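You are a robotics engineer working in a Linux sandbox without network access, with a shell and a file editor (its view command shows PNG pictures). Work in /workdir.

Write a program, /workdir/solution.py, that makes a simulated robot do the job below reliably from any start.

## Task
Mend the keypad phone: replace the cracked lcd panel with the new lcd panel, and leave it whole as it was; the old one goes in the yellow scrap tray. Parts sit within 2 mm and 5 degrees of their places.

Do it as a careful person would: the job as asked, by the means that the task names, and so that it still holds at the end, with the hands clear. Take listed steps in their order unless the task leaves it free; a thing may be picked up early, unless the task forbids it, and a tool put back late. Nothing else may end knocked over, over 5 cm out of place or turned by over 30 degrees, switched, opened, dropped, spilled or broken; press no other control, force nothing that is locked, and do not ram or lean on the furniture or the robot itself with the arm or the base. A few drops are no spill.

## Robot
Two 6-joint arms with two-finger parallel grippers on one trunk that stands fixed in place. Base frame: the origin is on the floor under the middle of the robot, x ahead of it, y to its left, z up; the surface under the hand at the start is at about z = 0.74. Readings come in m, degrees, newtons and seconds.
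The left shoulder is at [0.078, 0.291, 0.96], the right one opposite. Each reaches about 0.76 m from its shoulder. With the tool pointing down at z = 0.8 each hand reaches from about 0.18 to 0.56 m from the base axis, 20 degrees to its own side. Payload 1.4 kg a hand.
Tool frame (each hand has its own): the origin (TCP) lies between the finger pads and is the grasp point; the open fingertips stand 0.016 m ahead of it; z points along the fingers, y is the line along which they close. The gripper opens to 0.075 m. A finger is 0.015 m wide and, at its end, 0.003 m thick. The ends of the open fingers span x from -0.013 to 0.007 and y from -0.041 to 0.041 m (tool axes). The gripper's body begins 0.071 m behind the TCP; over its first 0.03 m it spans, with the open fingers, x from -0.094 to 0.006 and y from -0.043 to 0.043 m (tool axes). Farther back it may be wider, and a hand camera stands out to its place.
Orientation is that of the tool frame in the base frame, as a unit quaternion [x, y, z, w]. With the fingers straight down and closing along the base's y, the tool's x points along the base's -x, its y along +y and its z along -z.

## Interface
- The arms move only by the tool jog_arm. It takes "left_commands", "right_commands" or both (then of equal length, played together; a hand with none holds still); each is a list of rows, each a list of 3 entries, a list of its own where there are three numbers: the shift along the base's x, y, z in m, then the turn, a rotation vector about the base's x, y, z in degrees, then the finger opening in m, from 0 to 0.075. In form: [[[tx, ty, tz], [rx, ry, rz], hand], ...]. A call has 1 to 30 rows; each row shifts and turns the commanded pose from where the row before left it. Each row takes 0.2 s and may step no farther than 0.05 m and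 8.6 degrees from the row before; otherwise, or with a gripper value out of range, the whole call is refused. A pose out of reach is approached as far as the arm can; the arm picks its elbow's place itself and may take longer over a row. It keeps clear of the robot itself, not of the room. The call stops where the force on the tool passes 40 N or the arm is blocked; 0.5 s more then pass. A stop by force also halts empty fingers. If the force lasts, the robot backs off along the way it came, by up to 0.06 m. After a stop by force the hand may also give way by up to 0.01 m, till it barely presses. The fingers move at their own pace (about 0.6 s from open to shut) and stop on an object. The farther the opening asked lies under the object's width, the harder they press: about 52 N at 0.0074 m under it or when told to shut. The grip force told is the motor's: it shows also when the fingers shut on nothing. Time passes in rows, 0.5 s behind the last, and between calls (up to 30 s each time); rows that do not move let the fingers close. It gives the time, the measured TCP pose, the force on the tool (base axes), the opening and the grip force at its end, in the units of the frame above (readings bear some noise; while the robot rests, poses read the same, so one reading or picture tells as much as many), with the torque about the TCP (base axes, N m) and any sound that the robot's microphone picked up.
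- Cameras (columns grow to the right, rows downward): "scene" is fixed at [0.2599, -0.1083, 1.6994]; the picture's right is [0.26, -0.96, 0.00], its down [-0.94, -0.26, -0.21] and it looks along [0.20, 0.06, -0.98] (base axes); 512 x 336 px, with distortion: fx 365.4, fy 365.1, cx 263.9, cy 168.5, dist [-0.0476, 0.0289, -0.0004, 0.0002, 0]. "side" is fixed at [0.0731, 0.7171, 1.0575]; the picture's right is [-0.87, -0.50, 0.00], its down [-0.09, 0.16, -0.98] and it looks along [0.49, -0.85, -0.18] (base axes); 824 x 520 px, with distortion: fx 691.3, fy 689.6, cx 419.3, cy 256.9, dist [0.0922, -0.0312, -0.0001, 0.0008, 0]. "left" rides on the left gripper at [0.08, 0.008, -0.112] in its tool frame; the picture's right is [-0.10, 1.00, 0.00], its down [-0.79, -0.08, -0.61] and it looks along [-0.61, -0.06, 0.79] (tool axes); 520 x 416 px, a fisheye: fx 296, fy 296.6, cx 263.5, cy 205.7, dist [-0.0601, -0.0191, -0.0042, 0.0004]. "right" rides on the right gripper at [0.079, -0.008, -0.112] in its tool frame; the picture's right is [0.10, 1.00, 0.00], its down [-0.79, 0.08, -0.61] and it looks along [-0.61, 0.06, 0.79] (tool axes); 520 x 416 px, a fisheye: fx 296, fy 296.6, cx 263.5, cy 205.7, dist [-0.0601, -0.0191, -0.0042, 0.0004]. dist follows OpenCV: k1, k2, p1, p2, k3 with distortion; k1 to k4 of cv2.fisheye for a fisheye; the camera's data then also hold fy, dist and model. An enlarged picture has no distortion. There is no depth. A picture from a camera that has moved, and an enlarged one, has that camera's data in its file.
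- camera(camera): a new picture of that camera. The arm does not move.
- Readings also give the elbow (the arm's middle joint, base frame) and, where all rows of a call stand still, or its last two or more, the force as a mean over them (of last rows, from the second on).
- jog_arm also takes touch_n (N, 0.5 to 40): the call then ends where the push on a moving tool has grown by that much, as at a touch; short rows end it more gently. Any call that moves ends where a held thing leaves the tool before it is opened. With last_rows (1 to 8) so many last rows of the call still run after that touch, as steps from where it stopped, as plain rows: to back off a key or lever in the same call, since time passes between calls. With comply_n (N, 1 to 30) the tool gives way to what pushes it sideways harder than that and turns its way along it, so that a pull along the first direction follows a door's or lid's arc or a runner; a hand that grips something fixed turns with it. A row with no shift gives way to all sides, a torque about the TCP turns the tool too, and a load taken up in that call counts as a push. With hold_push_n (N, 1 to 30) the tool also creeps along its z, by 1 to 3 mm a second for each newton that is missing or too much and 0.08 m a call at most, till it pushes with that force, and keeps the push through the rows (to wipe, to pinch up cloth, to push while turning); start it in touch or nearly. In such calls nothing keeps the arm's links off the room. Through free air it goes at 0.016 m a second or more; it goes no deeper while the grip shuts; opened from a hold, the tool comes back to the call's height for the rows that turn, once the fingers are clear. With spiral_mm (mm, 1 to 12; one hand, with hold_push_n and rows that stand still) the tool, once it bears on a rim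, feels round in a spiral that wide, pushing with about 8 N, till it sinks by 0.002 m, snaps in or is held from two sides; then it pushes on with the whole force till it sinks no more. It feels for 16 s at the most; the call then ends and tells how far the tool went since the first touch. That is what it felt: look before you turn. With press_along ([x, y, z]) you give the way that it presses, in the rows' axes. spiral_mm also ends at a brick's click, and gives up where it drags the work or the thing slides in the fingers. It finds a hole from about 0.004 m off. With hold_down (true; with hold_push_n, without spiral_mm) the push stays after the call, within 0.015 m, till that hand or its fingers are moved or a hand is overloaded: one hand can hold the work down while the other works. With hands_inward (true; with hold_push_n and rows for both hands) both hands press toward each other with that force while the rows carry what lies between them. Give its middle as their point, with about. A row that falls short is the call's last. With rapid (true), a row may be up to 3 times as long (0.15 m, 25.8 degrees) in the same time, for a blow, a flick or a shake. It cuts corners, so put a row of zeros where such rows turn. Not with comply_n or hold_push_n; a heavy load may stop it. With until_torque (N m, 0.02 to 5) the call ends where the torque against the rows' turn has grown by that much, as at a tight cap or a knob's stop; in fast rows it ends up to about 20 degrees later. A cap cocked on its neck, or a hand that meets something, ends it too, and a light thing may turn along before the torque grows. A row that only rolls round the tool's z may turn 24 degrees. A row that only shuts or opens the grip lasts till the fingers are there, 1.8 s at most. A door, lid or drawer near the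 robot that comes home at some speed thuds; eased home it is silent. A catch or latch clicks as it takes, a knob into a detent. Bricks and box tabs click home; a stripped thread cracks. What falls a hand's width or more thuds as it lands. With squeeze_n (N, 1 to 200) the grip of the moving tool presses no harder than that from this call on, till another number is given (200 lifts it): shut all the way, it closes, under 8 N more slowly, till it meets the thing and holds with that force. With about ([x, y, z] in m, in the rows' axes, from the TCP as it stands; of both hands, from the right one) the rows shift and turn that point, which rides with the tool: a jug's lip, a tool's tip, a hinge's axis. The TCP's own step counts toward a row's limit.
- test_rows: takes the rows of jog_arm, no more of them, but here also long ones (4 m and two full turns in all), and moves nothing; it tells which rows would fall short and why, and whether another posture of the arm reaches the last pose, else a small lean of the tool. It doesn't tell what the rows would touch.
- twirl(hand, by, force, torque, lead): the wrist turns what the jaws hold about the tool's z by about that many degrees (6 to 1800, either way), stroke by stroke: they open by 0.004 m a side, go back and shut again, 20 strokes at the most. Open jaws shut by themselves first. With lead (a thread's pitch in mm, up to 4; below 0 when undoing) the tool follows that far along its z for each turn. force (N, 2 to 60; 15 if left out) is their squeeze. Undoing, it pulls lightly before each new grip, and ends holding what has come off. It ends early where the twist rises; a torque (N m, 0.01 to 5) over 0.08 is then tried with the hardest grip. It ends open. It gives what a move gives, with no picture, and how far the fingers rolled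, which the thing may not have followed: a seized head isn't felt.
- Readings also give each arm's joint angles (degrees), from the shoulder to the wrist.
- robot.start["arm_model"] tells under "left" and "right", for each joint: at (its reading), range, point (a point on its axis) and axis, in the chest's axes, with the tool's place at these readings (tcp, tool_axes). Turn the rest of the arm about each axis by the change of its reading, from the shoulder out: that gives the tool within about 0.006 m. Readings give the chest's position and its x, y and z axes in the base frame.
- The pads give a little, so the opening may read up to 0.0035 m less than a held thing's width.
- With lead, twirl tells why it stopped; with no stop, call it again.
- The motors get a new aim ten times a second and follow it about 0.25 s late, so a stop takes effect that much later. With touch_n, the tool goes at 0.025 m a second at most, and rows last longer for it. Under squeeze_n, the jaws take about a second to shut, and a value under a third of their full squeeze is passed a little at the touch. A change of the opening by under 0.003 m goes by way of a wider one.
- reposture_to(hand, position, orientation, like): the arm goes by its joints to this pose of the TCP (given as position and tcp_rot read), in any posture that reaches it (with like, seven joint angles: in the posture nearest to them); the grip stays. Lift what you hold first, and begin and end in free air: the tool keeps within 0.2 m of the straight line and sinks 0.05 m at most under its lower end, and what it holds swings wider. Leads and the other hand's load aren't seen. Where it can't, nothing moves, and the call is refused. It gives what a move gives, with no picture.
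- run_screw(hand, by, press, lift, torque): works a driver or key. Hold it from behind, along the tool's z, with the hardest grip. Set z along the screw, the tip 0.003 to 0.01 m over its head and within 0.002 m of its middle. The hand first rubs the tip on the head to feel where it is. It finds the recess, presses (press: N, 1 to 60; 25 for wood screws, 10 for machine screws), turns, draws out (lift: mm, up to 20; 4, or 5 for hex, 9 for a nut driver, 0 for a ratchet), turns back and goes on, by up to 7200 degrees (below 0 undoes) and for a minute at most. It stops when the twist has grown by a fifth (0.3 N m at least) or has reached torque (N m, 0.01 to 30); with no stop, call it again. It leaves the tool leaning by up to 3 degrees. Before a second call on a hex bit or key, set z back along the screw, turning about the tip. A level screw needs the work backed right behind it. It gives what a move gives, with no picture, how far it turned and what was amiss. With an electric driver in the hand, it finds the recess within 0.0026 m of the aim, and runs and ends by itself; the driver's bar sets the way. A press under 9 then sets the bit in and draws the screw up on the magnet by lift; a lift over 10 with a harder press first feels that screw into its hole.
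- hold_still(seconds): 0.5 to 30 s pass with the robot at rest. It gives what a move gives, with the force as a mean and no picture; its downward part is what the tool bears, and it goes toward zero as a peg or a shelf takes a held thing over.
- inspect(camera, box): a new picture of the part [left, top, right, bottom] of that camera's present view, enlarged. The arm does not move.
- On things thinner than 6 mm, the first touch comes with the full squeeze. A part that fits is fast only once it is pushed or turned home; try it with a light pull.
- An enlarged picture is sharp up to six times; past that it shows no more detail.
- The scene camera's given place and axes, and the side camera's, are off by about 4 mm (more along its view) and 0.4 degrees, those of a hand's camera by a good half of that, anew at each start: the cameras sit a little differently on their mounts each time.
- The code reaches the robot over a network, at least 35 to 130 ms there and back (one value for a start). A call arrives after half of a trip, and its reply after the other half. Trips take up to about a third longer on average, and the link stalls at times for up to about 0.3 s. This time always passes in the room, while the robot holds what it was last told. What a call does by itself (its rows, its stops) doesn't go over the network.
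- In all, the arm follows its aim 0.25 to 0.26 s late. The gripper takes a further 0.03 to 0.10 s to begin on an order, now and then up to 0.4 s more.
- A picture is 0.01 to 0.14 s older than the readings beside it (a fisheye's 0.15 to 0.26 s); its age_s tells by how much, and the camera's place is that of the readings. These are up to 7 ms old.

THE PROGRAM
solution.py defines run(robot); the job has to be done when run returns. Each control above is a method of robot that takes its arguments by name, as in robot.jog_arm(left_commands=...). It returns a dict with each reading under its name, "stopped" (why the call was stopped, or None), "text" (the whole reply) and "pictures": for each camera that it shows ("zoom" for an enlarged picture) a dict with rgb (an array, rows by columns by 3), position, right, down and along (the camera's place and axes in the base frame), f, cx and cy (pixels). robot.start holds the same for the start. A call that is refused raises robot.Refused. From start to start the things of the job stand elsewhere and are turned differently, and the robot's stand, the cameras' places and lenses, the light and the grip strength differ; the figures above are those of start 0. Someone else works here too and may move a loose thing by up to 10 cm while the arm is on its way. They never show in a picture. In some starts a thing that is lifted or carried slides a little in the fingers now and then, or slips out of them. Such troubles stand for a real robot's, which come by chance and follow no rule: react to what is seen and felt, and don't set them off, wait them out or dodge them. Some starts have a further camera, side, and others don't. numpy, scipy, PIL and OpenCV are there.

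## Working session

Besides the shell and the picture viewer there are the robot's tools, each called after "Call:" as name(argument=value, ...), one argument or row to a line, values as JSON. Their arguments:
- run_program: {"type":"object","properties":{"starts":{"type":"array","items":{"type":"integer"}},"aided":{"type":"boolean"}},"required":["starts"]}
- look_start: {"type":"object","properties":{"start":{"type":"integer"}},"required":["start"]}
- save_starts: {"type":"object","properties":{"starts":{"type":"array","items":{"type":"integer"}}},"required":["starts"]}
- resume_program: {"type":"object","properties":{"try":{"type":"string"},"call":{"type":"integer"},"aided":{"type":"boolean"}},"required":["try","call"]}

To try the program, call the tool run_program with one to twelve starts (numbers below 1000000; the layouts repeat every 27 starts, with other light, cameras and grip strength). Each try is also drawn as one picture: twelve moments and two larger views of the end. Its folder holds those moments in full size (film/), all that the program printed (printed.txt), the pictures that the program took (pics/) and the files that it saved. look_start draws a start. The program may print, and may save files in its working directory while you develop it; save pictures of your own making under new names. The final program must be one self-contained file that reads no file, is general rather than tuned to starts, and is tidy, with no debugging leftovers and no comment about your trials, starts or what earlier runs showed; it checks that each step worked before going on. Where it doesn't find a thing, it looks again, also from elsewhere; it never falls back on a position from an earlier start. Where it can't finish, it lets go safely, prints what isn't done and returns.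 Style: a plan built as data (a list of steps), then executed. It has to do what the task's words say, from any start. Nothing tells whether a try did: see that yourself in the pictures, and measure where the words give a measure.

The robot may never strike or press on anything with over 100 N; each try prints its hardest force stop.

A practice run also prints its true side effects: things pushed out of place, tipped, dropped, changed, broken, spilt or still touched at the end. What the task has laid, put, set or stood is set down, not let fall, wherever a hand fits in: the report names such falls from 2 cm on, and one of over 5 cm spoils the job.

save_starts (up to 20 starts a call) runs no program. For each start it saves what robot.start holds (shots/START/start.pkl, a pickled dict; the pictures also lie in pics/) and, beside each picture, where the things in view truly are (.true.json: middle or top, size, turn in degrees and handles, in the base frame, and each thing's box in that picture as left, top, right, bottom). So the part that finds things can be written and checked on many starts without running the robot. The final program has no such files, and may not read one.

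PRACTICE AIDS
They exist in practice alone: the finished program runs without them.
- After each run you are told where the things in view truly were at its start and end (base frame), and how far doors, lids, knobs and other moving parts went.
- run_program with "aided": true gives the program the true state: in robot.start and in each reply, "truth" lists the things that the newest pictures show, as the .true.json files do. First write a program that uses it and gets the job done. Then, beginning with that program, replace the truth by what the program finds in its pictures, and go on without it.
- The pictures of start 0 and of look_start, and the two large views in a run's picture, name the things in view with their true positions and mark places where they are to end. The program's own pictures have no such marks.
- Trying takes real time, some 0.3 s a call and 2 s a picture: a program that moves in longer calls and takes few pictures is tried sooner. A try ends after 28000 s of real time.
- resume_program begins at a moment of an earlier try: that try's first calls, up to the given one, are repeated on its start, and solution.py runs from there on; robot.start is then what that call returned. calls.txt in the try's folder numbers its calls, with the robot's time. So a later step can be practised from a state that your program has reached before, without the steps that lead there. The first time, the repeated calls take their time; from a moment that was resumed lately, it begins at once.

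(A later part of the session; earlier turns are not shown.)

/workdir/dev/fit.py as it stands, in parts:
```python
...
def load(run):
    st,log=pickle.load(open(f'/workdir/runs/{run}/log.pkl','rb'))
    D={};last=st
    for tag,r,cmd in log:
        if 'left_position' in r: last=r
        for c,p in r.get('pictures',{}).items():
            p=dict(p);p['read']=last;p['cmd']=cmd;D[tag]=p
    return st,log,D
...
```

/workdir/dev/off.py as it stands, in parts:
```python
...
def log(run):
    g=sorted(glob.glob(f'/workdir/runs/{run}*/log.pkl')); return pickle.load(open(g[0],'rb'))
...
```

Call:
run_program(
  starts=[35,36,37,38],
)

```text
start 35: the program ran to its end; ended at 498 s after 359 calls; force stops 0; side effects: none; picture: runs/049_start35/film.png
truly, at the start (base frame, m): new lcd panel middle [0.422, -0.123, 0.742], turned -74.0 degrees; front housing middle [0.53, 0.042, 0.768], turned -90.0 degrees; rear housing middle [0.53, 0.042, 0.772], turned -90.0 degrees; red back cover middle [0.53, 0.042, 0.777], turned -90.0 degrees; scrap tray top [0.602, -0.131, 0.744], turned -60.0 degrees; purple cell middle [0.455, -0.283, 0.772], turned 98.0 degrees; purple cell middle [0.505, -0.283, 0.772], turned -90.0 degrees; purple cell middle [0.455, -0.333, 0.772], turned 145.0 degrees; purple cell middle [0.505, -0.333, 0.772], turned -43.0 degrees; purple cell middle [0.455, -0.383, 0.772], turned -168.0 degrees; yellow scrap tray middle [0.602, -0.131, 0.752], turned -60.0 degrees; purple cell middle [0.505, -0.383, 0.772], turned 4.0 degrees; purple cell middle [0.455, -0.433, 0.772], turned -121.0 degrees; purple cell middle [0.505, -0.433, 0.772], turned 51.0 degrees; blue control board middle [0.59, -0.358, 0.755], turned -92.0 degrees
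truly, at the end (base frame, m): new lcd panel middle [0.53, 0.019, 0.767], turned -90.0 degrees; front housing middle [0.53, 0.042, 0.768], turned -90.0 degrees; rear housing middle [0.53, 0.042, 0.772], turned -90.0 degrees; red back cover middle [0.53, 0.042, 0.777], turned -90.0 degrees; cracked lcd panel middle [0.598, -0.13, 0.746], turned -162.0 degrees; scrap tray top [0.602, -0.131, 0.744], turned -60.0 degrees; purple cell middle [0.455, -0.433, 0.772], turned -121.0 degrees; purple cell middle [0.455, -0.383, 0.772], turned -168.0 degrees; purple cell middle [0.455, -0.333, 0.772], turned 145.0 degrees; purple cell middle [0.505, -0.433, 0.772], turned 51.0 degrees; purple cell middle [0.455, -0.283, 0.772], turned 98.0 degrees; purple cell middle [0.505, -0.383, 0.772], turned 4.0 degrees; purple cell middle [0.505, -0.333, 0.772], turned -43.0 degrees; power bank base middle [0.515, -0.553, 0.794], turned -90.0 degrees; purple cell middle [0.505, -0.283, 0.772], turned -90.0 degrees
take off the cover: the left arm was stopped: stopped in row 30 (left hand): the held thing left the tool; the commanded pose is now the measured one
fit the new panel: the right arm was stopped: stopped in row 9 (right hand): the held thing left the tool; the commanded pose is now the measured one
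The new panel is in, the phone is shut and the cracked panel lies in the scrap tray.

start 36: the program ran to its end; ended at 389 s after 287 calls; force stops 0; side effects: none; picture: runs/049_start36/film.png
truly, at the start (base frame, m): new lcd panel middle [0.455, -0.026, 0.742], turned -98.0 degrees; front housing middle [0.53, 0.042, 0.768], turned -90.0 degrees; rear housing middle [0.53, 0.042, 0.772], turned -90.0 degrees; red back cover middle [0.53, 0.042, 0.777], turned -90.0 degrees; scrap tray top [0.337, -0.03, 0.744], turned -74.0 degrees; yellow scrap tray middle [0.337, -0.03, 0.752], turned -74.0 degrees; purple cell middle [0.455, -0.283, 0.772], turned 98.0 degrees; purple cell middle [0.505, -0.283, 0.772], turned -90.0 degrees; purple cell middle [0.455, -0.333, 0.772], turned 145.0 degrees; purple cell middle [0.505, -0.333, 0.772], turned -43.0 degrees; purple cell middle [0.455, -0.383, 0.772], turned -168.0 degrees; purple cell middle [0.505, -0.383, 0.772], turned 4.0 degrees
truly, at the end (base frame, m): new lcd panel middle [0.53, 0.018, 0.767], turned -90.0 degrees; front housing middle [0.53, 0.042, 0.768], turned -90.0 degrees; rear housing middle [0.53, 0.042, 0.772], turned -90.0 degrees; red back cover middle [0.53, 0.042, 0.777], turned -90.0 degrees; cracked lcd panel middle [0.331, -0.02, 0.746], turned 132.0 degrees; scrap tray top [0.337, -0.03, 0.744], turned -74.0 degrees; purple cell middle [0.455, -0.433, 0.772], turned -121.0 degrees; purple cell middle [0.455, -0.383, 0.772], turned -168.0 degrees; purple cell middle [0.455, -0.333, 0.772], turned 145.0 degrees; purple cell middle [0.505, -0.433, 0.772], turned 51.0 degrees; purple cell middle [0.455, -0.283, 0.772], turned 98.0 degrees; purple cell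 middle [0.505, -0.383, 0.772], turned 4.0 degrees; purple cell middle [0.505, -0.333, 0.772], turned -43.0 degrees; power bank base middle [0.515, -0.553, 0.794], turned -90.0 degrees; purple cell middle [0.505, -0.283, 0.772], turned -90.0 degrees
snap the cover on: the fingers do not get beside the cover
The new panel is in, the phone is shut and the cracked panel lies in the scrap tray.

start 37: the program ran to its end; ended at 482 s after 369 calls; force stops 0; side effects: none; picture: runs/049_start37/film.png
truly, at the start (base frame, m): new lcd panel middle [0.397, -0.042, 0.742], turned -91.0 degrees; front housing middle [0.53, 0.042, 0.768], turned -90.0 degrees; rear housing middle [0.53, 0.042, 0.772], turned -90.0 degrees; red back cover middle [0.53, 0.042, 0.777], turned -90.0 degrees; scrap tray top [0.606, -0.113, 0.744], turned -152.0 degrees; purple cell middle [0.455, -0.283, 0.772], turned 98.0 degrees; purple cell middle [0.455, -0.333, 0.772], turned 145.0 degrees; purple cell middle [0.505, -0.283, 0.772], turned -90.0 degrees; purple cell middle [0.505, -0.333, 0.772], turned -43.0 degrees; purple cell middle [0.455, -0.383, 0.772], turned -168.0 degrees; yellow scrap tray middle [0.606, -0.113, 0.752], turned -152.0 degrees; purple cell middle [0.505, -0.383, 0.772], turned 4.0 degrees; purple cell middle [0.455, -0.433, 0.772], turned -121.0 degrees
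truly, at the end (base frame, m): new lcd panel middle [0.53, 0.018, 0.767], turned -90.0 degrees; front housing middle [0.53, 0.042, 0.768], turned -90.0 degrees; rear housing middle [0.531, 0.043, 0.772], turned -90.0 degrees; red back cover middle [0.531, 0.043, 0.777], turned -90.0 degrees; cracked lcd panel middle [0.594, -0.118, 0.746], turned -161.0 degrees; scrap tray top [0.606, -0.113, 0.744], turned -152.0 degrees; purple cell middle [0.455, -0.433, 0.772], turned -121.0 degrees; purple cell middle [0.455, -0.383, 0.772], turned -168.0 degrees; purple cell middle [0.455, -0.333, 0.772], turned 145.0 degrees; purple cell middle [0.505, -0.433, 0.772], turned 51.0 degrees; purple cell middle [0.455, -0.283, 0.772], turned 98.0 degrees; purple cell middle [0.505, -0.383, 0.772], turned 4.0 degrees; purple cell middle [0.505, -0.333, 0.772], turned -43.0 degrees; power bank base middle [0.515, -0.553, 0.794], turned -90.0 degrees; purple cell middle [0.505, -0.283, 0.772], turned -90.0 degrees
The new panel is in, the phone is shut and the cracked panel lies in the scrap tray.

start 38: the program ran to its end; ended at 453 s after 329 calls; force stops 0; side effects: none; picture: runs/049_start38/film.png
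truly, at the start (base frame, m): new lcd panel middle [0.595, -0.139, 0.742], turned -88.0 degrees; front housing middle [0.53, 0.042, 0.768], turned -90.0 degrees; rear housing middle [0.53, 0.042, 0.772], turned -90.0 degrees; red back cover middle [0.53, 0.042, 0.777], turned -90.0 degrees; scrap tray top [0.42, 0.016, 0.744], turned -28.0 degrees; yellow scrap tray middle [0.42, 0.016, 0.752], turned -28.0 degrees; purple cell middle [0.455, -0.283, 0.772], turned 98.0 degrees; purple cell middle [0.455, -0.333, 0.772], turned 145.0 degrees; purple cell middle [0.505, -0.283, 0.772], turned -90.0 degrees; purple cell middle [0.505, -0.333, 0.772], turned -43.0 degrees; purple cell middle [0.455, -0.383, 0.772], turned -168.0 degrees; purple cell middle [0.505, -0.383, 0.772], turned 4.0 degrees
truly, at the end (base frame, m): new lcd panel middle [0.53, 0.018, 0.767], turned -90.0 degrees; front housing middle [0.53, 0.042, 0.768], turned -90.0 degrees; rear housing middle [0.53, 0.042, 0.772], turned -90.0 degrees; red back cover middle [0.53, 0.042, 0.777], turned -90.0 degrees; cracked lcd panel middle [0.411, 0.021, 0.746], turned 142.0 degrees; scrap tray top [0.419, 0.016, 0.744], turned -28.0 degrees; purple cell middle [0.455, -0.433, 0.772], turned -121.0 degrees; purple cell middle [0.455, -0.383, 0.772], turned -168.0 degrees; purple cell middle [0.455, -0.333, 0.772], turned 145.0 degrees; purple cell middle [0.505, -0.433, 0.772], turned 51.0 degrees; purple cell middle [0.455, -0.283, 0.772], turned 98.0 degrees; purple cell middle [0.505, -0.383, 0.772], turned 4.0 degrees; purple cell middle [0.505, -0.333, 0.772], turned -43.0 degrees; power bank base middle [0.515, -0.553, 0.794], turned -90.0 degrees; purple cell middle [0.505, -0.283, 0.772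], turned -90.0 degrees
The new panel is in, the phone is shut and the cracked panel lies in the scrap tray.
```

View /workdir/runs/049_start37/film.png

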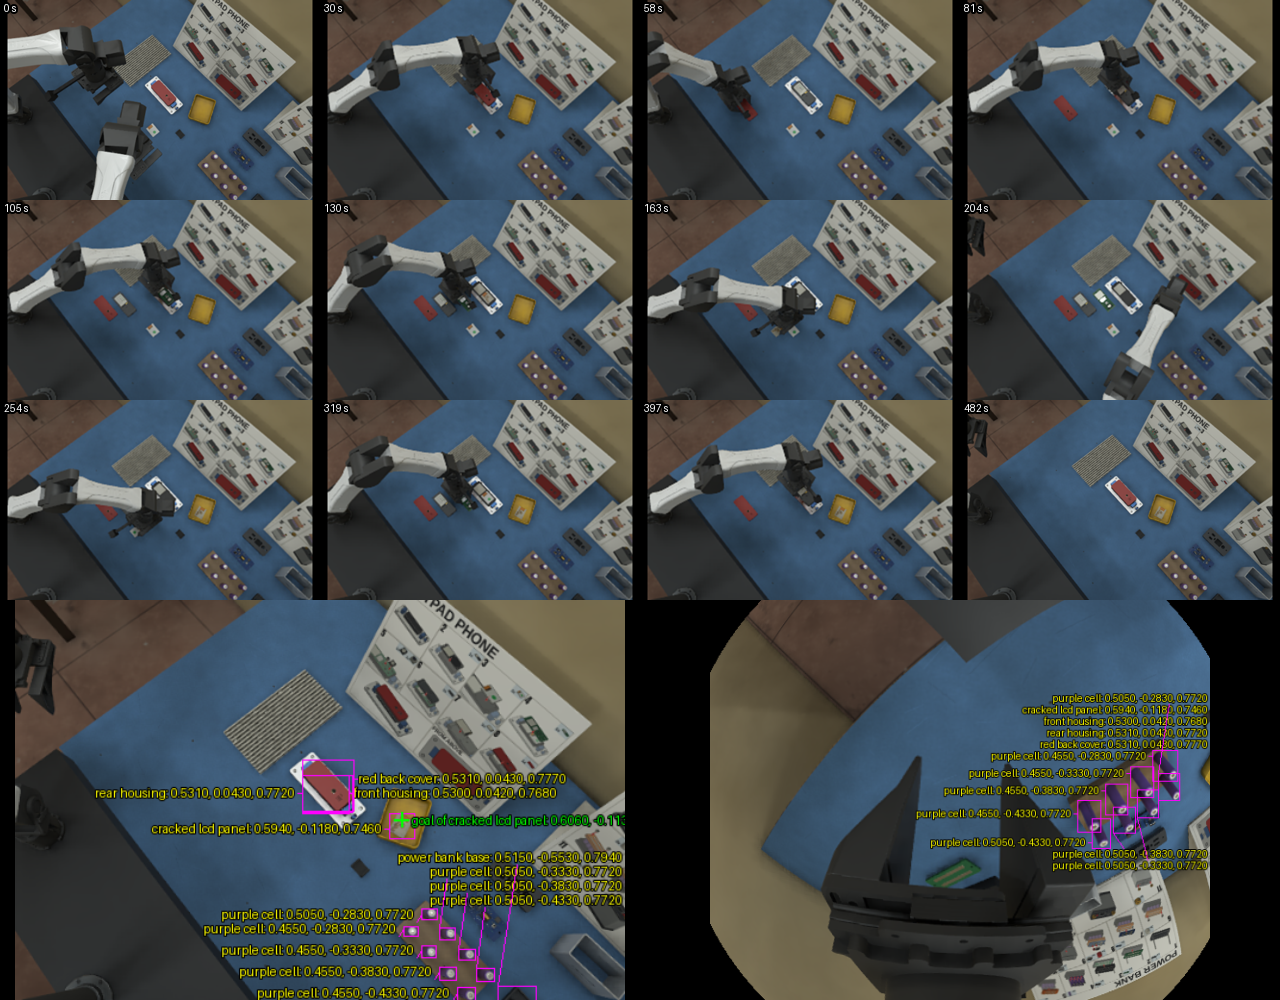

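```bash
cd /workdir && cp solution.py v/final_049.py; ls runs/049_start37 runs/049_start37/film; ls runs/049_start37/pics | tail -8; head -c 1500 runs/049_start37/calls.txt; grep -c . runs/049_start37/calls.txt; grep -a -i "snap\|pop\|thud" runs/049_start3*/calls.txt | cut -c1-200 | head -30
```

```text
runs/049_start37:
calls.txt
film
film.png
pics
printed.txt
solution.py

runs/049_start37/film:
00_0s.png
01_30s.png
02_58s.png
03_81s.png
04_105s.png
05_130s.png
06_163s.png
07_204s.png
08_254s.png
09_319s.png
10_397s.png
11_482s.png
397_zoom.json
397_zoom.png
398_zoom.json
398_zoom.png
401_zoom.json
401_zoom.png
411_zoom.json
411_zoom.png
1 3.2 s jog_arm
2 3.5 s inspect
3 6.9 s jog_arm
4 7.2 s inspect
5 7.2 s inspect
6 7.3 s inspect
7 7.3 s inspect
8 7.4 s inspect
9 8.8 s inspect
10 10.9 s inspect
11 15.8 s jog_arm
12 16.0 s inspect
13 20.2 s jog_arm
14 24.6 s jog_arm
15 24.9 s inspect
16 30.0 s jog_arm
17 30.3 s inspect
18 32.2 s jog_arm
19 33.1 s jog_arm
20 34.1 s jog_arm
21 35.0 s jog_arm
22 36.0 s jog_arm
23 36.3 s inspect
24 37.3 s jog_arm
25 37.6 s inspect
26 39.8 s jog_arm
27 40.6 s jog_arm
28 42.9 s jog_arm
29 44.7 s jog_arm
30 45.0 s inspect
31 51.8 s jog_arm
32 52.8 s jog_arm
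33 53.0 s inspect
34 54.0 s jog_arm
35 55.0 s jog_arm
36 57.5 s jog_arm
37 59.1 s jog_arm
38 60.0 s jog_arm
39 61.0 s jog_arm
40 63.4 s jog_arm
41 63.6 s inspect
42 68.0 s jog_arm
43 68.3 s inspect
44 70.2 s jog_arm
45 71.2 s jog_arm
46 72.1 s jog_arm
47 72.4 s inspect
48 73.5 s jog_arm
49 73.8 s inspect
50 76.0 s jog_arm
51 76.8 s jog_arm
52 79.1 s jog_arm
53 80.9 s jog_arm
54 81.2 s inspect
55 86.4 s jog_arm
56 86.7 s inspect
57 87.7 s jog_arm
58 88.7 s jog_arm
59 90.6 s jog_arm
60 91.5 s jog_arm
61 92.5 s jog_arm
62 94.9 s jog_arm
63 95.1 s inspect
64 99.2 s jog_arm
65 99.5 s inspect
66 101.3 s jog_arm
67 102.3 s jog_arm
68 103.2 s jog_arm
69 103.5 s inspect
70 104.6 s jog_arm
71 105.5 s jog_arm
72 106.5 s jog_arm
73 107.5 s jog_arm
74 108.4 s jog_arm
75 109.4 s jog_arm
76 110.3 s jog_arm
77 111.3 s jog_arm
78 111.6 s inspect
79 112.8 s jog_arm
80 115.2 s jog_arm
81 115.5 s inspect
82 116.7 s jog_arm
83 117.5 s jog_arm
84 119369
```

```bash
cd /workdir && grep -an "=====\|TROUBLE\|^PICK\|^FIT\|DROPPED" runs/048_start8/trace.txt | cut -c1-170; grep -a "fingers\b" runs/048_start8/trace.txt | head -2 | cut -c1-200
```

```text
2:===== find the phone, the scrap tray and the new panel n 0
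12:===== take off the cover n 15
14:PICK cover left (270, 10) n 15
29:===== take off the rear housing n 44
31:PICK rear housing left (270, 10) n 44
46:===== take out the board n 67
48:PICK board left (270, 10, -8) n 67
60:DROPPED board 0.99 [-72.95  16.47  18.07] n 86
61:TROUBLE take out the board dropped on purpose n 86
66:PICK board left (270, 0, -2) n 97
101:===== put the cracked panel in the scrap tray n 241
104:PICK cracked panel left (270, 13) n 241
118:PICK cracked panel right (270, -15) n 264
128:DROPPED cracked panel 0.34 [-84.85 -66.37  27.23] n 280
129:TROUBLE put the cracked panel in the scrap tray dropped on purpose n 280
134:PICK cracked panel right (0, 0) n 291
150:PICK cracked panel right (270, -15) n 316
165:===== fit the new panel n 346
168:PICK new panel right (270, 0) n 346
179:DROPPED new panel 0.14 [-110.13 -158.89   48.97] n 362
180:TROUBLE fit the new panel dropped on purpose n 362
187:PICK new panel right (270, 0) n 373
198:PICK new panel left (270, 13) n 393
208:FIT new panel n 411
268:TROUBLE fit the new panel the left hand found nothing to bear on n 523
274:PICK new panel left (270, 5) n 540
285:PICK new panel left (270, 9) n 559
292:FIT new panel n 572
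313:TROUBLE fit the new panel the left arm was stopped: stopped in row 2 (left hand): the held thing left the tool; the commanded pose is now the measured one n 602
320:PICK new panel left (270, 13) n 616
334:PICK new panel left (270, 9) n 653
342:FIT new panel n 667
382:TROUBLE fit the new panel the left hand's camera does not make out the holder n 742
390:PICK new panel left (270, 5) n 762
408:PICK new panel left (270, 9) n 790
418:FIT new panel n 806
448:TROUBLE fit the new panel the left arm was stopped: stopped in row 7 (left hand): the arm was blocked; the commanded pose is now the measured one n 863
455:PICK new panel left (270, 13) n 883
465:FIT new panel n 897
485:===== put the board back n 929
487:PICK board left (270, 10, -8) n 929
495:FIT board n 941
528:===== snap the rear housing on n 991
530:PICK rear housing left (270, 10) n 991
540:TROUBLE snap the rear housing on the left arm was stopped: stopped in row 9 (left hand): the held thing left the tool; the commanded pose is now the measured one n 10
546:PICK rear housing left (270, 10) n 1020
554:FIT rear housing n 1033
566:===== snap the cover on n 1046
568:PICK cover left (270, 10) n 1046
576:FIT cover n 1058
577:DROPPED cover 0.12 [-188.45  105.19   51.37] n 1059
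578:TROUBLE snap the cover on dropped on purpose n 1059
584:PICK cover left (270, 10) n 1070
592:FIT cover n 1083
604:===== draw the hands clear n 1098
605:===== end n 1099
fingers left 0.95 [ 3.06  0.45 -4.72 -0.13 -0.06  0.11] [0.06 0.04 0.12 0.06 0.08 0.08]
fingers right 0.97 [ 0.39  1.60 -4.81 -0.11 -0.06  0.08] [0.06 0.04 0.13 0.06 0.08 0.08]
```

```bash
cd /workdir && sq() { sed 's/  */ /g; s/\[ /[/g'; }; sed -n '66,100p' runs/048_start8/trace.txt | sq | cut -c1-200; echo; sed -n '208,268p' runs/048_start8/trace.txt | sq | cut -c1-190
```

```text
PICK board left (270, 0, -2) n 97
 see board 0.94 138 moved [-0.20 -0.57 0.36 -0.21 0.22 -0.08] at [465.89 64.35 740.25] tilt 0.8 seat 
 see board 0.86 120 moved [-0.22 0.48 -0.43 0.39 -0.36 0.02] at [465.67 64.83 739.81] tilt 0.27 seat 
 lined [-1.42 1.05 1.51 -0.48 -0.60 0.16] n 119
 see board 0.84 118 moved [-0.83 -0.13 -0.62 0.23 0.13 -0.08] at [464.84 64.70 739.20] tilt 0.31 seat 
 lined [-0.14 1.99 1.88 -0.79 -0.47 0.23] n 130
 see board 0.84 117 moved [0.20 1.03 -0.11 0.00 0.15 0.08] at [465.04 65.72 739.09] tilt 0.46 seat 
 lined [-0.28 2.39 2.10 -0.64 -0.64 0.07] n 141
 see board 0.86 120 moved [0.61 0.74 -0.03 0.00 -0.20 0.11] at [465.65 66.46 739.06] tilt 0.26 seat 
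 lined [-1.65 1.08 1.68 -0.69 -0.67 0.31] n 152
 see board 0.84 118 moved [-0.78 -0.32 -0.33 0.19 0.01 -0.15] at [464.87 66.13 738.73] tilt 0.34 seat 
 lined [-1.37 1.86 2.06 -0.71 -0.64 0.19] n 163
 see board 0.86 121 moved [0.04 -0.23 0.08 -0.02 0.07 0.06] at [464.91 65.91 738.80] tilt 0.39 seat 
 land 6 6 sank 0.55 ahead [0.01 3.16 1.01 -0.89 -0.01 0.00] lag 1.34 push 1.62 F [-4.80 3.20 14.30]
 see board 0.86 120 moved [0.26 0.03 -0.68 0.00 0.00 0.02] at [465.17 65.93 738.12] tilt 0.4 seat 
 landed [-2.27 4.51 8.39 -1.09 -0.73 0.12] turned [0.00 0.00 0.02] n 166
 see board 0.82 120 moved [0.76 -0.65 1.27 -0.28 -0.08 0.09] at [465.93 65.28 739.39] tilt 0.27 seat 
 lined [1.14 -2.38 -0.87 1.01 -0.04 0.00] n 182
 see board 0.84 124 moved [0.06 -0.21 0.07 -0.08 0.07 -0.03] at [465.99 65.07 739.47] tilt 0.37 seat 
 lined [1.19 -1.96 -0.62 0.69 0.47 -0.15] n 193
 see board 0.84 123 moved [0.45 0.26 0.12 0.04 -0.25 -0.03] at [466.44 65.33 739.59] tilt 0.15 seat 
 lined [0.42 -2.40 -0.86 1.17 -0.22 -0.20] n 204
 see board 0.82 121 moved [0.01 -0.28 -0.14 -0.02 0.08 0.03] at [466.45 65.05 739.45] tilt 0.22 seat 
 lined [0.63 -2.25 -0.83 1.05 -0.24 -0.22] n 215
 see board 0.84 123 moved [0.19 0.20 0.05 0.03 -0.04 0.06] at [466.64 65.25 739.50] tilt 0.17 seat 
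 lined [0.72 -2.24 -0.27 0.87 0.73 -0.15] n 226
 see board 0.85 125 moved [-0.01 0.40 -0.05 0.06 0.02 0.01] at [466.63 65.65 739.45] tilt 0.15 seat 
 land 6 6 sank 5.82 ahead [-0.02 3.26 0.37 -0.32 0.03 -0.01] lag 1.79 push 1.61 F [-6.50 2.70 9.80]
 see board 0.82 120 moved [-0.93 0.11 -1.03 0.10 0.23 -0.07] at [465.70 65.76 738.42] tilt 0.37 seat 
 landed [-0.12 -1.02 1.19 0.71 0.59 -0.10] turned [0.10 0.23 -0.07] n 229
 grip 41.0 n 231 [-3.29 2.69 -0.81 -0.01 -0.04 -0.03]
 load board 0.79 109 w 41.0 moved [0.05 1.37 0.02 1.04 0.84 -0.38] held [0.02 -3.47 1.21 -0.41 -0.18 0.28]
SET DOWN board [390.00 -2.00 740.00] n 235
 load board 0.78 108 w 41.0 moved [0.01 -0.02 0.06 -0.03 0.07 0.06] held [-0.01 -3.45 1.15 -0.37 -0.24 0.22]
 land 8.59 8.59 sank 9.14 ahead [-0.01 2.75 0.23 -0.07 0.10 -0.11] lag 1.99 push 0.93 F [-4.10 2.60 6.60]

FIT new panel n 411
 load new panel 0.93 86 w 33.8 moved [-0.05 -0.03 0.29 -0.08 -0.30 -0.02] held [0.12 1.05 1.55 -12.88 0.36 0.23]
 sync left 0.95 138 [-1.15 0.12 -1.20 0.09 0.06 -0.08]
 seat [-1.50 0.49 19.77 0.23 -0.26 -0.02]
 lined [0.01 0.20 0.66 0.37 0.03 0.02] n 419
 sync left 0.93 119 [0.79 0.03 0.06 0.07 0.08 0.04]
 seat [3.69 1.43 5.81 2.27 -2.07 -0.01]
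 lined [0.02 -0.21 0.57 0.35 0.43 0.03] n 426
 sync left 0.92 119 [-0.16 0.56 0.21 0.04 -0.05 0.04]
 seat [2.34 1.95 5.84 2.63 -2.23 0.02]
 land 3 3 sank 3.46 ahead [-0.02 2.40 0.11 -0.08 -0.07 0.01] lag 1.74 push 0.75 F [-4.70 1.50 1.60]
 load new panel 0.96 88 w 33.8 moved [-0.00 -0.01 0.02 -0.38 0.13 0.02] held [0.12 1.04 1.54 -12.50 0.24 0.20]
 sync left 0.99 122 [0.16 -0.94 0.25 0.05 -0.03 0.01]
 home? [-0.31 -0.28 0.11 -0.33 -0.31 1.82 -0.32 -0.28 0.80 -0.34 -0.32 2.51]
 load new panel 0.93 86 w 33.8 moved [-0.01 -0.02 0.06 0.03 0.29 0.01] held [0.13 1.06 1.48 -12.54 -0.05 0.17]
 sync left 0.98 127 [-0.63 -0.26 -0.35 0.13 0.04 0.01]
 seat [-1.83 0.39 8.36 2.38 -0.23 -0.01]
 lined [0.12 -0.06 0.45 0.51 0.52 -0.03] n 441
 sync left 0.97 126 [0.50 0.24 0.23 -0.04 0.00 0.00]
 seat [3.14 1.70 5.74 2.64 -2.02 -0.11]
 land 3 3 sank 3.2 ahead [0.05 2.19 0.99 -0.70 -0.01 0.00] lag 1.94 push 0.75 F [-8.40 3.40 3.40]
 land 3 7 sank 3.48 ahead [0.04 2.93 0.30 -0.28 0.08 -0.00] lag 1.94 push 0.75 F [-3.00 0.80 3.00]
 load new panel 0.97 89 w 33.8 moved [0.02 -0.00 0.08 -2.18 -0.61 -0.10] held [0.12 1.01 1.44 -10.36 0.58 0.26]
 sync left 0.99 118 [-0.11 -0.89 0.38 -0.02 -0.06 -0.07]
 home? [1.02 -0.39 1.19 1.38 -0.39 1.45 1.00 -0.67 2.30 1.36 -0.67 2.56]
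 load new panel 0.91 84 w 33.8 moved [0.03 -0.02 -0.01 0.16 0.07 0.02] held [0.09 1.02 1.45 -10.51 0.51 0.24]
 sync left 0.97 128 [-0.42 -0.70 -0.17 0.00 -0.02 -0.10]
 seat [1.56 -0.63 11.07 0.45 -1.79 -0.46]
 lined [-1.92 2.67 2.13 -0.05 0.19 -0.14] n 457
 sync left 0.98 139 [-0.04 1.14 0.15 -0.12 -0.04 0.14]
 seat [5.26 0.79 7.71 2.23 -2.63 0.02]
 lined [0.13 0.84 0.43 0.43 0.10 0.01] n 465
 sync left 0.98 126 [-0.74 -0.58 -0.13 0.09 0.04 -0.11]
 seat [2.79 0.86 5.39 2.35 -2.04 -0.16]
 land 3 3 sank 3.37 ahead [0.03 2.83 -0.25 0.12 0.04 0.01] lag 1.98 push 0.75 F [-4.80 1.90 2.60]
 load new panel 0.98 90 w 33.8 moved [0.01 -0.01 0.07 -1.51 -0.25 -0.01] held [0.08 0.99 1.40 -9.00 0.78 0.24]
 sync left 0.98 116 [0.51 -0.40 0.05 -0.00 -0.00 0.00]
 home? [0.69 -0.34 1.19 1.00 -0.35 1.64 0.67 -0.59 2.06 0.98 -0.59 2.51]
 load new panel 0.91 84 w 33.8 moved [-0.00 -0.03 0.06 0.00 0.07 0.00] held [0.08 1.02 1.35 -9.01 0.71 0.23]
 sync left 0.96 132 [-0.78 0.23 -0.61 0.01 0.00 -0.03]
 seat [0.05 -0.12 9.81 0.54 -1.17 -0.40]
 lined [-7.38 11.41 13.48 -1.98 -0.72 -0.43] n 480
 sync left 0.96 156 [-2.40 2.26 -0.23 -0.08 0.00 0.11]
 seat [11.25 -2.26 19.47 1.35 -4.52 -0.04]
 lined [-4.14 8.48 9.81 -1.39 -0.52 -0.24] n 488
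 sync left 0.95 151 [-1.57 0.06 -0.18 0.05 -0.01 -0.09]
 seat [9.26 -1.66 15.39 1.67 -3.93 -0.13]
 lined [-0.14 1.68 -3.30 0.01 0.14 -0.09] n 496
 sync left 0.98 119 [1.21 -0.24 0.01 0.04 0.04 0.05]
 seat [5.70 0.47 1.89 2.33 -2.47 -0.03]
 lined [-8.88 14.57 27.71 -3.10 -1.23 -0.53] n 504
 sync left 0.94 141 [8.98 -5.21 -6.17 0.35 1.05 -0.18]
 seat [25.31 -9.51 27.92 1.26 -4.60 -0.30]
 lined [-8.39 16.36 8.58 -0.29 0.07 -0.81] n 512
 sync left 0.95 152 [1.88 -0.52 12.41 -0.42 -1.49 0.09]
 seat [20.68 -6.65 27.49 1.82 -4.40 -0.62]
 lined [-11.98 18.97 27.50 -2.50 -0.41 -1.07] n 520
 land 3 3 sank 9.93 ahead [0.07 2.27 -0.48 0.33 -0.02 0.00] lag 1.98 push 0.77 F [-2.00 0.40 0.80]
 land 3 7 sank 14.03 ahead [0.04 -0.20 4.41 -1.38 0.01 -0.00] lag 1.98 push 0.77 F [0.80 1.10 0.50]
 land 3 11 sank 21.58 ahead [0.06 0.27 2.83 -1.28 0.00 -0.01] lag 1.98 push 0.77 F [0.40 -1.00 0.70]
TROUBLE fit the new panel the left hand found nothing to bear on n 523
```

```bash
cd /workdir && sq() { sed 's/  */ /g; s/\[ /[/g'; }; awk '($1>=448 && $1<=500)' runs/048_start8/trace2.txt | sq | cut -c1-210
```

```text
448 go [0.00 -0.23 0.38 -0.09 0.01 -0.00] [0.00 -1.00 -1.00 1.00 0.00 0.00] [0.04 -1.27 0.70 -0.75 -0.28 0.08] [0.42 1.94 0.62 1.03 1.01 1.11]
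451 pulse [-2.74 -0.94 5.68 0.78 -1.71 -0.32] [0.31 0.44 0.00 -0.35 1.65 0.59] [0.28 0.44 -0.01 -0.53 1.32 0.51]
452 pulse [-1.06 0.43 0.54 0.22 -0.54 -0.10] [0.09 0.00 0.00 0.18 0.51 0.15] [0.15 0.18 -0.41 0.30 0.58 0.29]
453 pulse [-0.71 0.75 0.14 0.07 0.01 0.04] [0.00 0.00 0.00 0.19 0.10 -0.08] [0.01 0.21 -0.77 0.62 0.03 -0.11]
454 pulse [-1.08 0.94 1.57 0.12 0.06 -0.08] [0.00 0.00 0.26 0.00 0.14 0.05] [0.03 0.13 -0.38 0.12 0.17 0.12]
455 pulse [-1.26 1.91 1.97 -0.06 0.16 -0.01] [0.00 0.00 0.41 0.00 0.04 -0.06] [-0.09 -0.23 0.26 -0.24 0.03 -0.12]
456 pulse [-0.76 2.86 2.98 -0.28 0.10 -0.06] [0.00 0.33 0.00 0.32 -0.24 -0.05] [0.03 0.60 -0.77 0.44 -0.21 -0.09]
457 pulse [-1.24 2.08 1.10 0.05 0.02 -0.15] [0.05 0.00 0.00 0.52 0.24 0.10] [0.09 0.27 -0.85 0.55 0.20 0.10]
459 pulse [-0.81 2.63 2.44 -0.11 0.07 -0.01] [0.00 0.00 0.51 0.00 -0.17 -0.08] [-0.00 -0.18 0.31 -0.20 -0.13 0.00]
460 pulse [-1.23 2.50 2.83 -0.13 -0.07 -0.01] [0.00 0.00 0.53 0.00 0.00 -0.07] [-0.02 -0.01 0.00 0.02 0.03 -0.00]
461 pulse [-0.93 2.60 2.92 -0.13 -0.04 0.01] [0.05 0.00 0.53 0.00 0.00 0.00] [0.03 -0.00 0.03 -0.06 -0.04 -0.00]
462 pulse [-1.31 2.54 2.84 -0.15 -0.09 -0.03] [0.00 0.00 0.55 0.00 0.00 -0.06] [-0.01 -0.13 0.22 -0.12 0.01 0.00]
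463 pulse [-1.20 2.48 2.98 -0.17 -0.09 -0.02] [0.00 0.32 0.00 0.29 -0.06 -0.09] [-0.02 0.25 0.18 -0.10 -0.09 -0.09]
464 pulse [-0.38 1.15 0.05 0.16 -0.04 -0.05] [0.00 0.00 0.00 0.25 0.00 0.00] [0.01 0.22 -0.52 0.36 0.01 0.01]
465 pulse [-0.51 1.22 0.27 0.23 -0.00 -0.05] [0.00 0.00 0.00 0.28 0.00 0.00] [-0.04 0.22 -0.49 0.51 0.01 -0.01]
471 go [0.03 -0.90 1.48 -0.74 0.10 -0.00] [0.00 -0.74 -1.00 1.00 0.00 0.00] [-0.01 -1.50 0.70 -0.73 -0.31 -0.09] [0.42 1.98 0.54 1.01 1.01 1.11]
474 pulse [-1.93 -2.51 4.61 1.38 -1.63 -0.21] [0.33 0.32 0.00 -0.65 1.77 0.56] [0.17 1.03 -1.86 0.44 1.23 0.30]
475 pulse [-0.91 1.17 2.59 0.56 -0.65 -0.12] [0.25 -0.18 0.74 -0.36 0.80 0.32] [0.26 0.49 -2.30 0.70 0.86 0.30]
476 pulse [-3.56 6.36 7.75 -0.76 -0.32 -0.20] [0.00 -1.07 3.83 -1.49 0.00 0.00] [-0.01 0.02 0.20 -0.11 0.03 -0.01]
477 pulse [-3.07 5.98 6.61 -0.67 -0.25 -0.19] [0.02 -1.10 3.64 -1.41 0.00 0.00] [-0.03 1.18 -1.53 1.17 -0.00 0.02]
478 pulse [-1.33 3.89 2.54 0.08 0.08 -0.05] [0.00 -1.84 4.26 -1.94 0.00 0.00] [0.10 -0.11 -1.09 0.03 0.00 -0.01]
479 pulse [-4.89 8.02 8.60 -0.98 -0.39 -0.27] [0.00 -1.50 4.85 -1.63 0.11 0.00] [0.04 0.02 -0.09 0.11 -0.02 0.01]
480 pulse [-5.25 7.66 8.77 -0.92 -0.39 -0.30] [0.00 -1.49 4.84 -1.67 0.24 0.00] [0.04 -0.78 0.60 -0.92 0.13 0.00]
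482 pulse [-5.14 9.02 13.59 -1.99 -0.80 -0.32] [0.00 1.38 0.00 1.13 -0.09 0.00] [-0.02 2.98 -2.60 2.51 -0.20 -0.02]
483 pulse [0.34 -0.52 -2.51 0.72 0.20 -0.04] [0.00 -0.24 0.00 0.00 0.04 -0.05] [0.02 0.31 -3.09 1.00 0.11 -0.09]
484 pulse [-3.84 6.51 8.74 -0.94 -0.43 -0.32] [0.00 -0.40 2.66 -0.61 0.00 0.00] [-0.01 -0.31 0.81 0.03 -0.01 0.02]
485 pulse [-2.70 4.33 7.77 -0.46 -0.23 -0.24] [0.02 -0.50 2.70 -1.12 0.02 0.11] [0.06 0.37 -1.13 -0.02 0.00 0.17]
486 pulse [-4.85 7.36 9.62 -1.16 -0.54 -0.21] [0.00 0.11 1.82 0.00 0.14 -0.07] [-0.03 0.28 0.28 -0.01 -0.11 -0.07]
487 pulse [-3.65 5.42 5.83 -0.63 -0.42 -0.20] [0.00 0.00 1.35 0.00 0.14 -0.07] [-0.08 0.15 0.92 0.09 0.20 -0.03]
488 pulse [0.18 1.65 0.03 0.33 0.24 -0.04] [0.08 -1.09 2.19 -0.95 0.00 0.00] [0.02 -0.76 -0.53 -0.60 0.01 0.01]
490 pulse [-4.07 6.88 9.68 -1.39 -0.48 -0.33] [0.00 0.98 0.00 0.93 0.00 0.10] [0.08 0.55 -1.86 0.93 -0.04 0.31]
491 pulse [-5.97 8.21 13.09 -1.71 -0.68 -0.15] [-0.09 1.33 0.00 1.05 0.00 -0.22] [-0.05 -0.52 -1.69 0.23 -0.15 -0.12]
492 pulse [-10.39 14.92 26.34 -3.46 -1.62 -0.41] [0.00 0.98 3.40 0.00 0.25 -0.14] [-0.00 1.43 2.28 0.64 0.09 -0.07]
493 pulse [-0.59 -0.36 1.52 0.45 0.23 -0.06] [0.00 0.00 0.31 -0.34 0.15 0.04] [-0.03 0.52 -1.78 -0.97 0.28 0.09]
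494 pulse [-3.97 9.15 5.34 -1.69 -0.43 -0.15] [0.00 0.00 1.01 1.22 -0.20 -0.11] [-0.07 -2.08 0.20 0.78 -0.26 -0.11]
495 pulse [-7.24 11.61 23.86 -2.60 -1.11 -0.30] [0.05 0.00 4.98 -1.63 0.03 0.00] [0.00 2.47 -1.40 1.34 -0.01 -0.03]
496 pulse [-1.97 3.67 6.86 -0.40 -0.13 -0.10] [0.04 0.00 1.40 -0.43 0.03 0.00] [0.04 -1.48 5.29 -3.33 0.08 0.00]
498 pulse [-0.37 2.89 -3.36 0.04 0.18 -0.03] [0.05 -1.06 1.46 0.00 0.00 -0.08] [0.09 -0.27 -1.67 0.92 -0.01 -0.17]
499 pulse [-3.90 5.98 6.67 -0.87 -0.25 -0.38] [0.00 0.00 1.52 0.00 0.08 0.11] [0.01 -0.72 -1.81 0.11 0.00 0.09]
500 pulse [-9.47 14.47 22.19 -3.07 -1.23 -0.54] [0.00 0.53 3.52 0.00 0.13 0.00] [0.02 0.47 -1.23 -0.13 0.03 0.00]
```

```bash
cd /workdir && cat dev/lg.py; cat > dev/st.py <<'E'
import pickle,sys,numpy as np
np.set_printoptions(precision=2,suppress=True,linewidth=250,floatmode='fixed')
d=pickle.load(open('/workdir/runs/%s/log.pkl'%sys.argv[1],'rb'))
side=int(sys.argv[5]) if len(sys.argv)>5 else 0
import __main__
for n in range(int(sys.argv[2]),int(sys.argv[3]),int(sys.argv[4])):
    class U(pickle.Unpickler):
        def find_class(s,m,nm):
            try: return super().find_class(m,nm)
            except Exception: return type(nm,(),{})
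    import io
    a=U(io.BytesIO(d['states'][n])).load()['arms'][side]
    print(n,'q',a['joints'],'kick',a['kick'][1:4],'bias',a['bias'][1:4],'lag',a['lag'][1:4])
E
python3 dev/st.py 048_start8 20 930 30 2>&1 | sed 's/  */ /g; s/\[ /[/g'
```

```text
from off import *
d=rlog(sys.argv[1]); L=d['log']; a,b=int(sys.argv[2]),int(sys.argv[3]); base=min(d['states']) if d['states'] else 0
for c in range(a,b+1):
    if c-1-base>=len(L): break
    n,kw,r=L[c-1-base]
    side='left' if 'left_commands' in kw else 'right' if 'right_commands' in kw else kw.get('camera',kw.get('hand'))
    if n in('inspect','camera'): print(c,n,side); continue
    st=pickle.loads(d['states'][c]) if c in d['states'] else None
    print(c,n,side,len(kw.get(side+'_commands',[])),'t',r['time'],r[side+'_position'],r[side+'_joint angles'],'aim',st and st['arms'][side=='right']['aim'],'F',r[side+'_contact_force'],'w',r[side+'_gripper_width'],r['stopped'] or '',[(k,v) for k,v in r.items() if 'reach' in k or 'heard' in k or 'short' in k or 'clear' in k])
20 q [20.92 69.34 40.26 70.28 80.88 110.62] kick [2.61 1.40 1.42] bias [0.23 0.08 -0.12] lag [1.15 1.08 1.06]
50 q [20.76 68.55 43.81 67.04 80.09 110.62] kick [2.36 1.81 1.30] bias [0.08 0.36 -0.38] lag [1.28 1.33 1.24]
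80 q [21.68 71.28 40.00 68.81 80.20 111.49] kick [2.93 1.44 1.08] bias [0.04 -0.06 -0.10] lag [1.32 1.21 1.27]
110 q [25.43 56.99 70.48 55.58 89.29 112.79] kick [3.08 2.02 1.51] bias [-0.35 0.23 -0.15] lag [1.34 1.02 1.33]
140 q [25.15 55.90 73.03 53.24 89.01 112.91] kick [4.66 2.49 3.00] bias [0.91 0.69 0.90] lag [1.34 1.02 1.33]
170 q [25.30 56.26 71.89 56.71 89.40 112.99] kick [4.76 2.58 2.95] bias [1.16 0.59 0.70] lag [1.64 1.13 1.24]
200 q [25.12 57.04 71.30 55.33 88.78 112.59] kick [5.18 2.80 3.00] bias [0.53 0.33 -0.90] lag [1.79 1.13 1.37]
230 q [25.40 58.36 70.01 55.43 89.29 113.08] kick [5.18 2.80 3.00] bias [0.53 0.33 -0.90] lag [1.79 1.13 1.37]
260 q [39.56 65.36 57.69 71.21 80.62 38.22] kick [4.85 2.70 2.58] bias [-0.83 0.70 -0.71] lag [2.03 1.13 1.37]
290 q [-45.12 -3.96 113.86 72.33 89.59 0.30] kick [4.85 2.70 2.58] bias [-0.57 0.52 -0.55] lag [1.77 0.95 1.53]
320 q [-45.12 -3.96 113.86 72.33 89.59 0.30] kick [4.85 2.70 2.58] bias [-0.57 0.52 -0.55] lag [1.77 0.95 1.53]
350 q [-45.12 -3.96 113.86 72.33 89.59 0.30] kick [4.85 2.70 2.58] bias [-0.57 0.52 -0.55] lag [1.77 0.95 1.53]
380 q [-45.12 -3.96 113.86 72.33 89.59 0.30] kick [4.85 2.70 2.58] bias [-0.57 0.52 -0.55] lag [1.77 0.95 1.53]
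410 q [39.70 62.06 61.18 70.91 80.78 38.72] kick [3.68 2.69 2.02] bias [-0.77 0.40 -0.15] lag [1.74 0.80 1.23]
440 q [22.93 69.57 42.29 65.31 80.42 112.91] kick [3.64 2.76 1.54] bias [-1.22 0.70 -0.64] lag [1.94 0.62 1.03]
470 q [23.54 73.71 34.38 71.23 81.68 113.19] kick [3.54 2.80 0.87] bias [-1.50 0.70 -0.73] lag [1.98 0.54 1.01]
500 q [24.15 79.47 16.29 78.80 83.82 113.80] kick [4.60 2.80 2.29] bias [-1.26 0.70 -0.84] lag [1.98 0.34 0.87]
530 q [47.49 56.67 67.80 62.42 89.48 1.20] kick [4.33 2.45 1.97] bias [-1.07 0.56 -0.60] lag [1.92 0.50 1.19]
560 q [47.23 58.30 62.70 71.39 89.17 1.20] kick [3.69 1.68 1.13] bias [-0.96 0.03 0.07] lag [1.59 0.68 1.13]
590 q [24.12 77.97 24.08 77.40 83.60 114.30] kick [3.34 1.67 1.26] bias [-1.10 0.70 -0.53] lag [1.65 0.39 0.76]
620 q [20.85 72.51 34.53 68.43 74.62 106.30] kick [1.64 1.82 0.74] bias [-0.01 0.26 -0.32] lag [1.31 0.54 0.72]
650 q [47.24 77.69 34.60 86.21 90.86 1.42] kick [2.75 1.69 0.60] bias [-0.11 -0.18 0.38] lag [2.02 0.72 0.80]
680 q [24.36 76.44 27.78 75.01 83.02 113.60] kick [2.82 2.13 1.70] bias [-0.29 -0.29 -0.08] lag [1.86 0.95 1.27]
710 q [24.88 80.25 18.58 80.00 85.30 114.39] kick [2.71 2.80 0.60] bias [-0.91 0.48 -0.64] lag [1.86 0.95 1.27]
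740 q [24.22 77.14 16.07 78.89 83.98 114.29] kick [2.04 2.80 0.60] bias [-0.55 0.35 -0.14] lag [2.06 1.15 1.47]
770 q [46.97 59.57 65.10 61.22 88.31 1.51] kick [2.58 2.13 1.09] bias [-0.23 -0.06 -0.08] lag [1.67 0.84 1.25]
800 q [46.98 63.78 58.60 67.90 88.49 1.31] kick [2.84 1.73 1.20] bias [-0.45 0.25 -0.35] lag [1.67 0.92 1.32]
830 q [24.62 77.08 17.20 78.61 85.38 114.00] kick [2.33 2.80 1.25] bias [-1.20 0.70 -0.70] lag [1.71 0.86 1.34]
860 q [24.65 79.16 12.79 79.83 84.88 113.72] kick [2.10 2.57 2.20] bias [-1.23 0.70 -0.90] lag [1.71 0.86 1.34]
890 q [46.71 65.90 55.31 72.52 88.60 0.69] kick [2.99 2.04 1.75] bias [-0.18 -0.47 0.37] lag [1.51 0.76 1.28]
920 q [23.38 70.27 40.52 67.15 82.01 113.10] kick [3.19 1.61 0.97] bias [-0.05 -0.57 0.27] lag [1.61 0.67 1.19]
```

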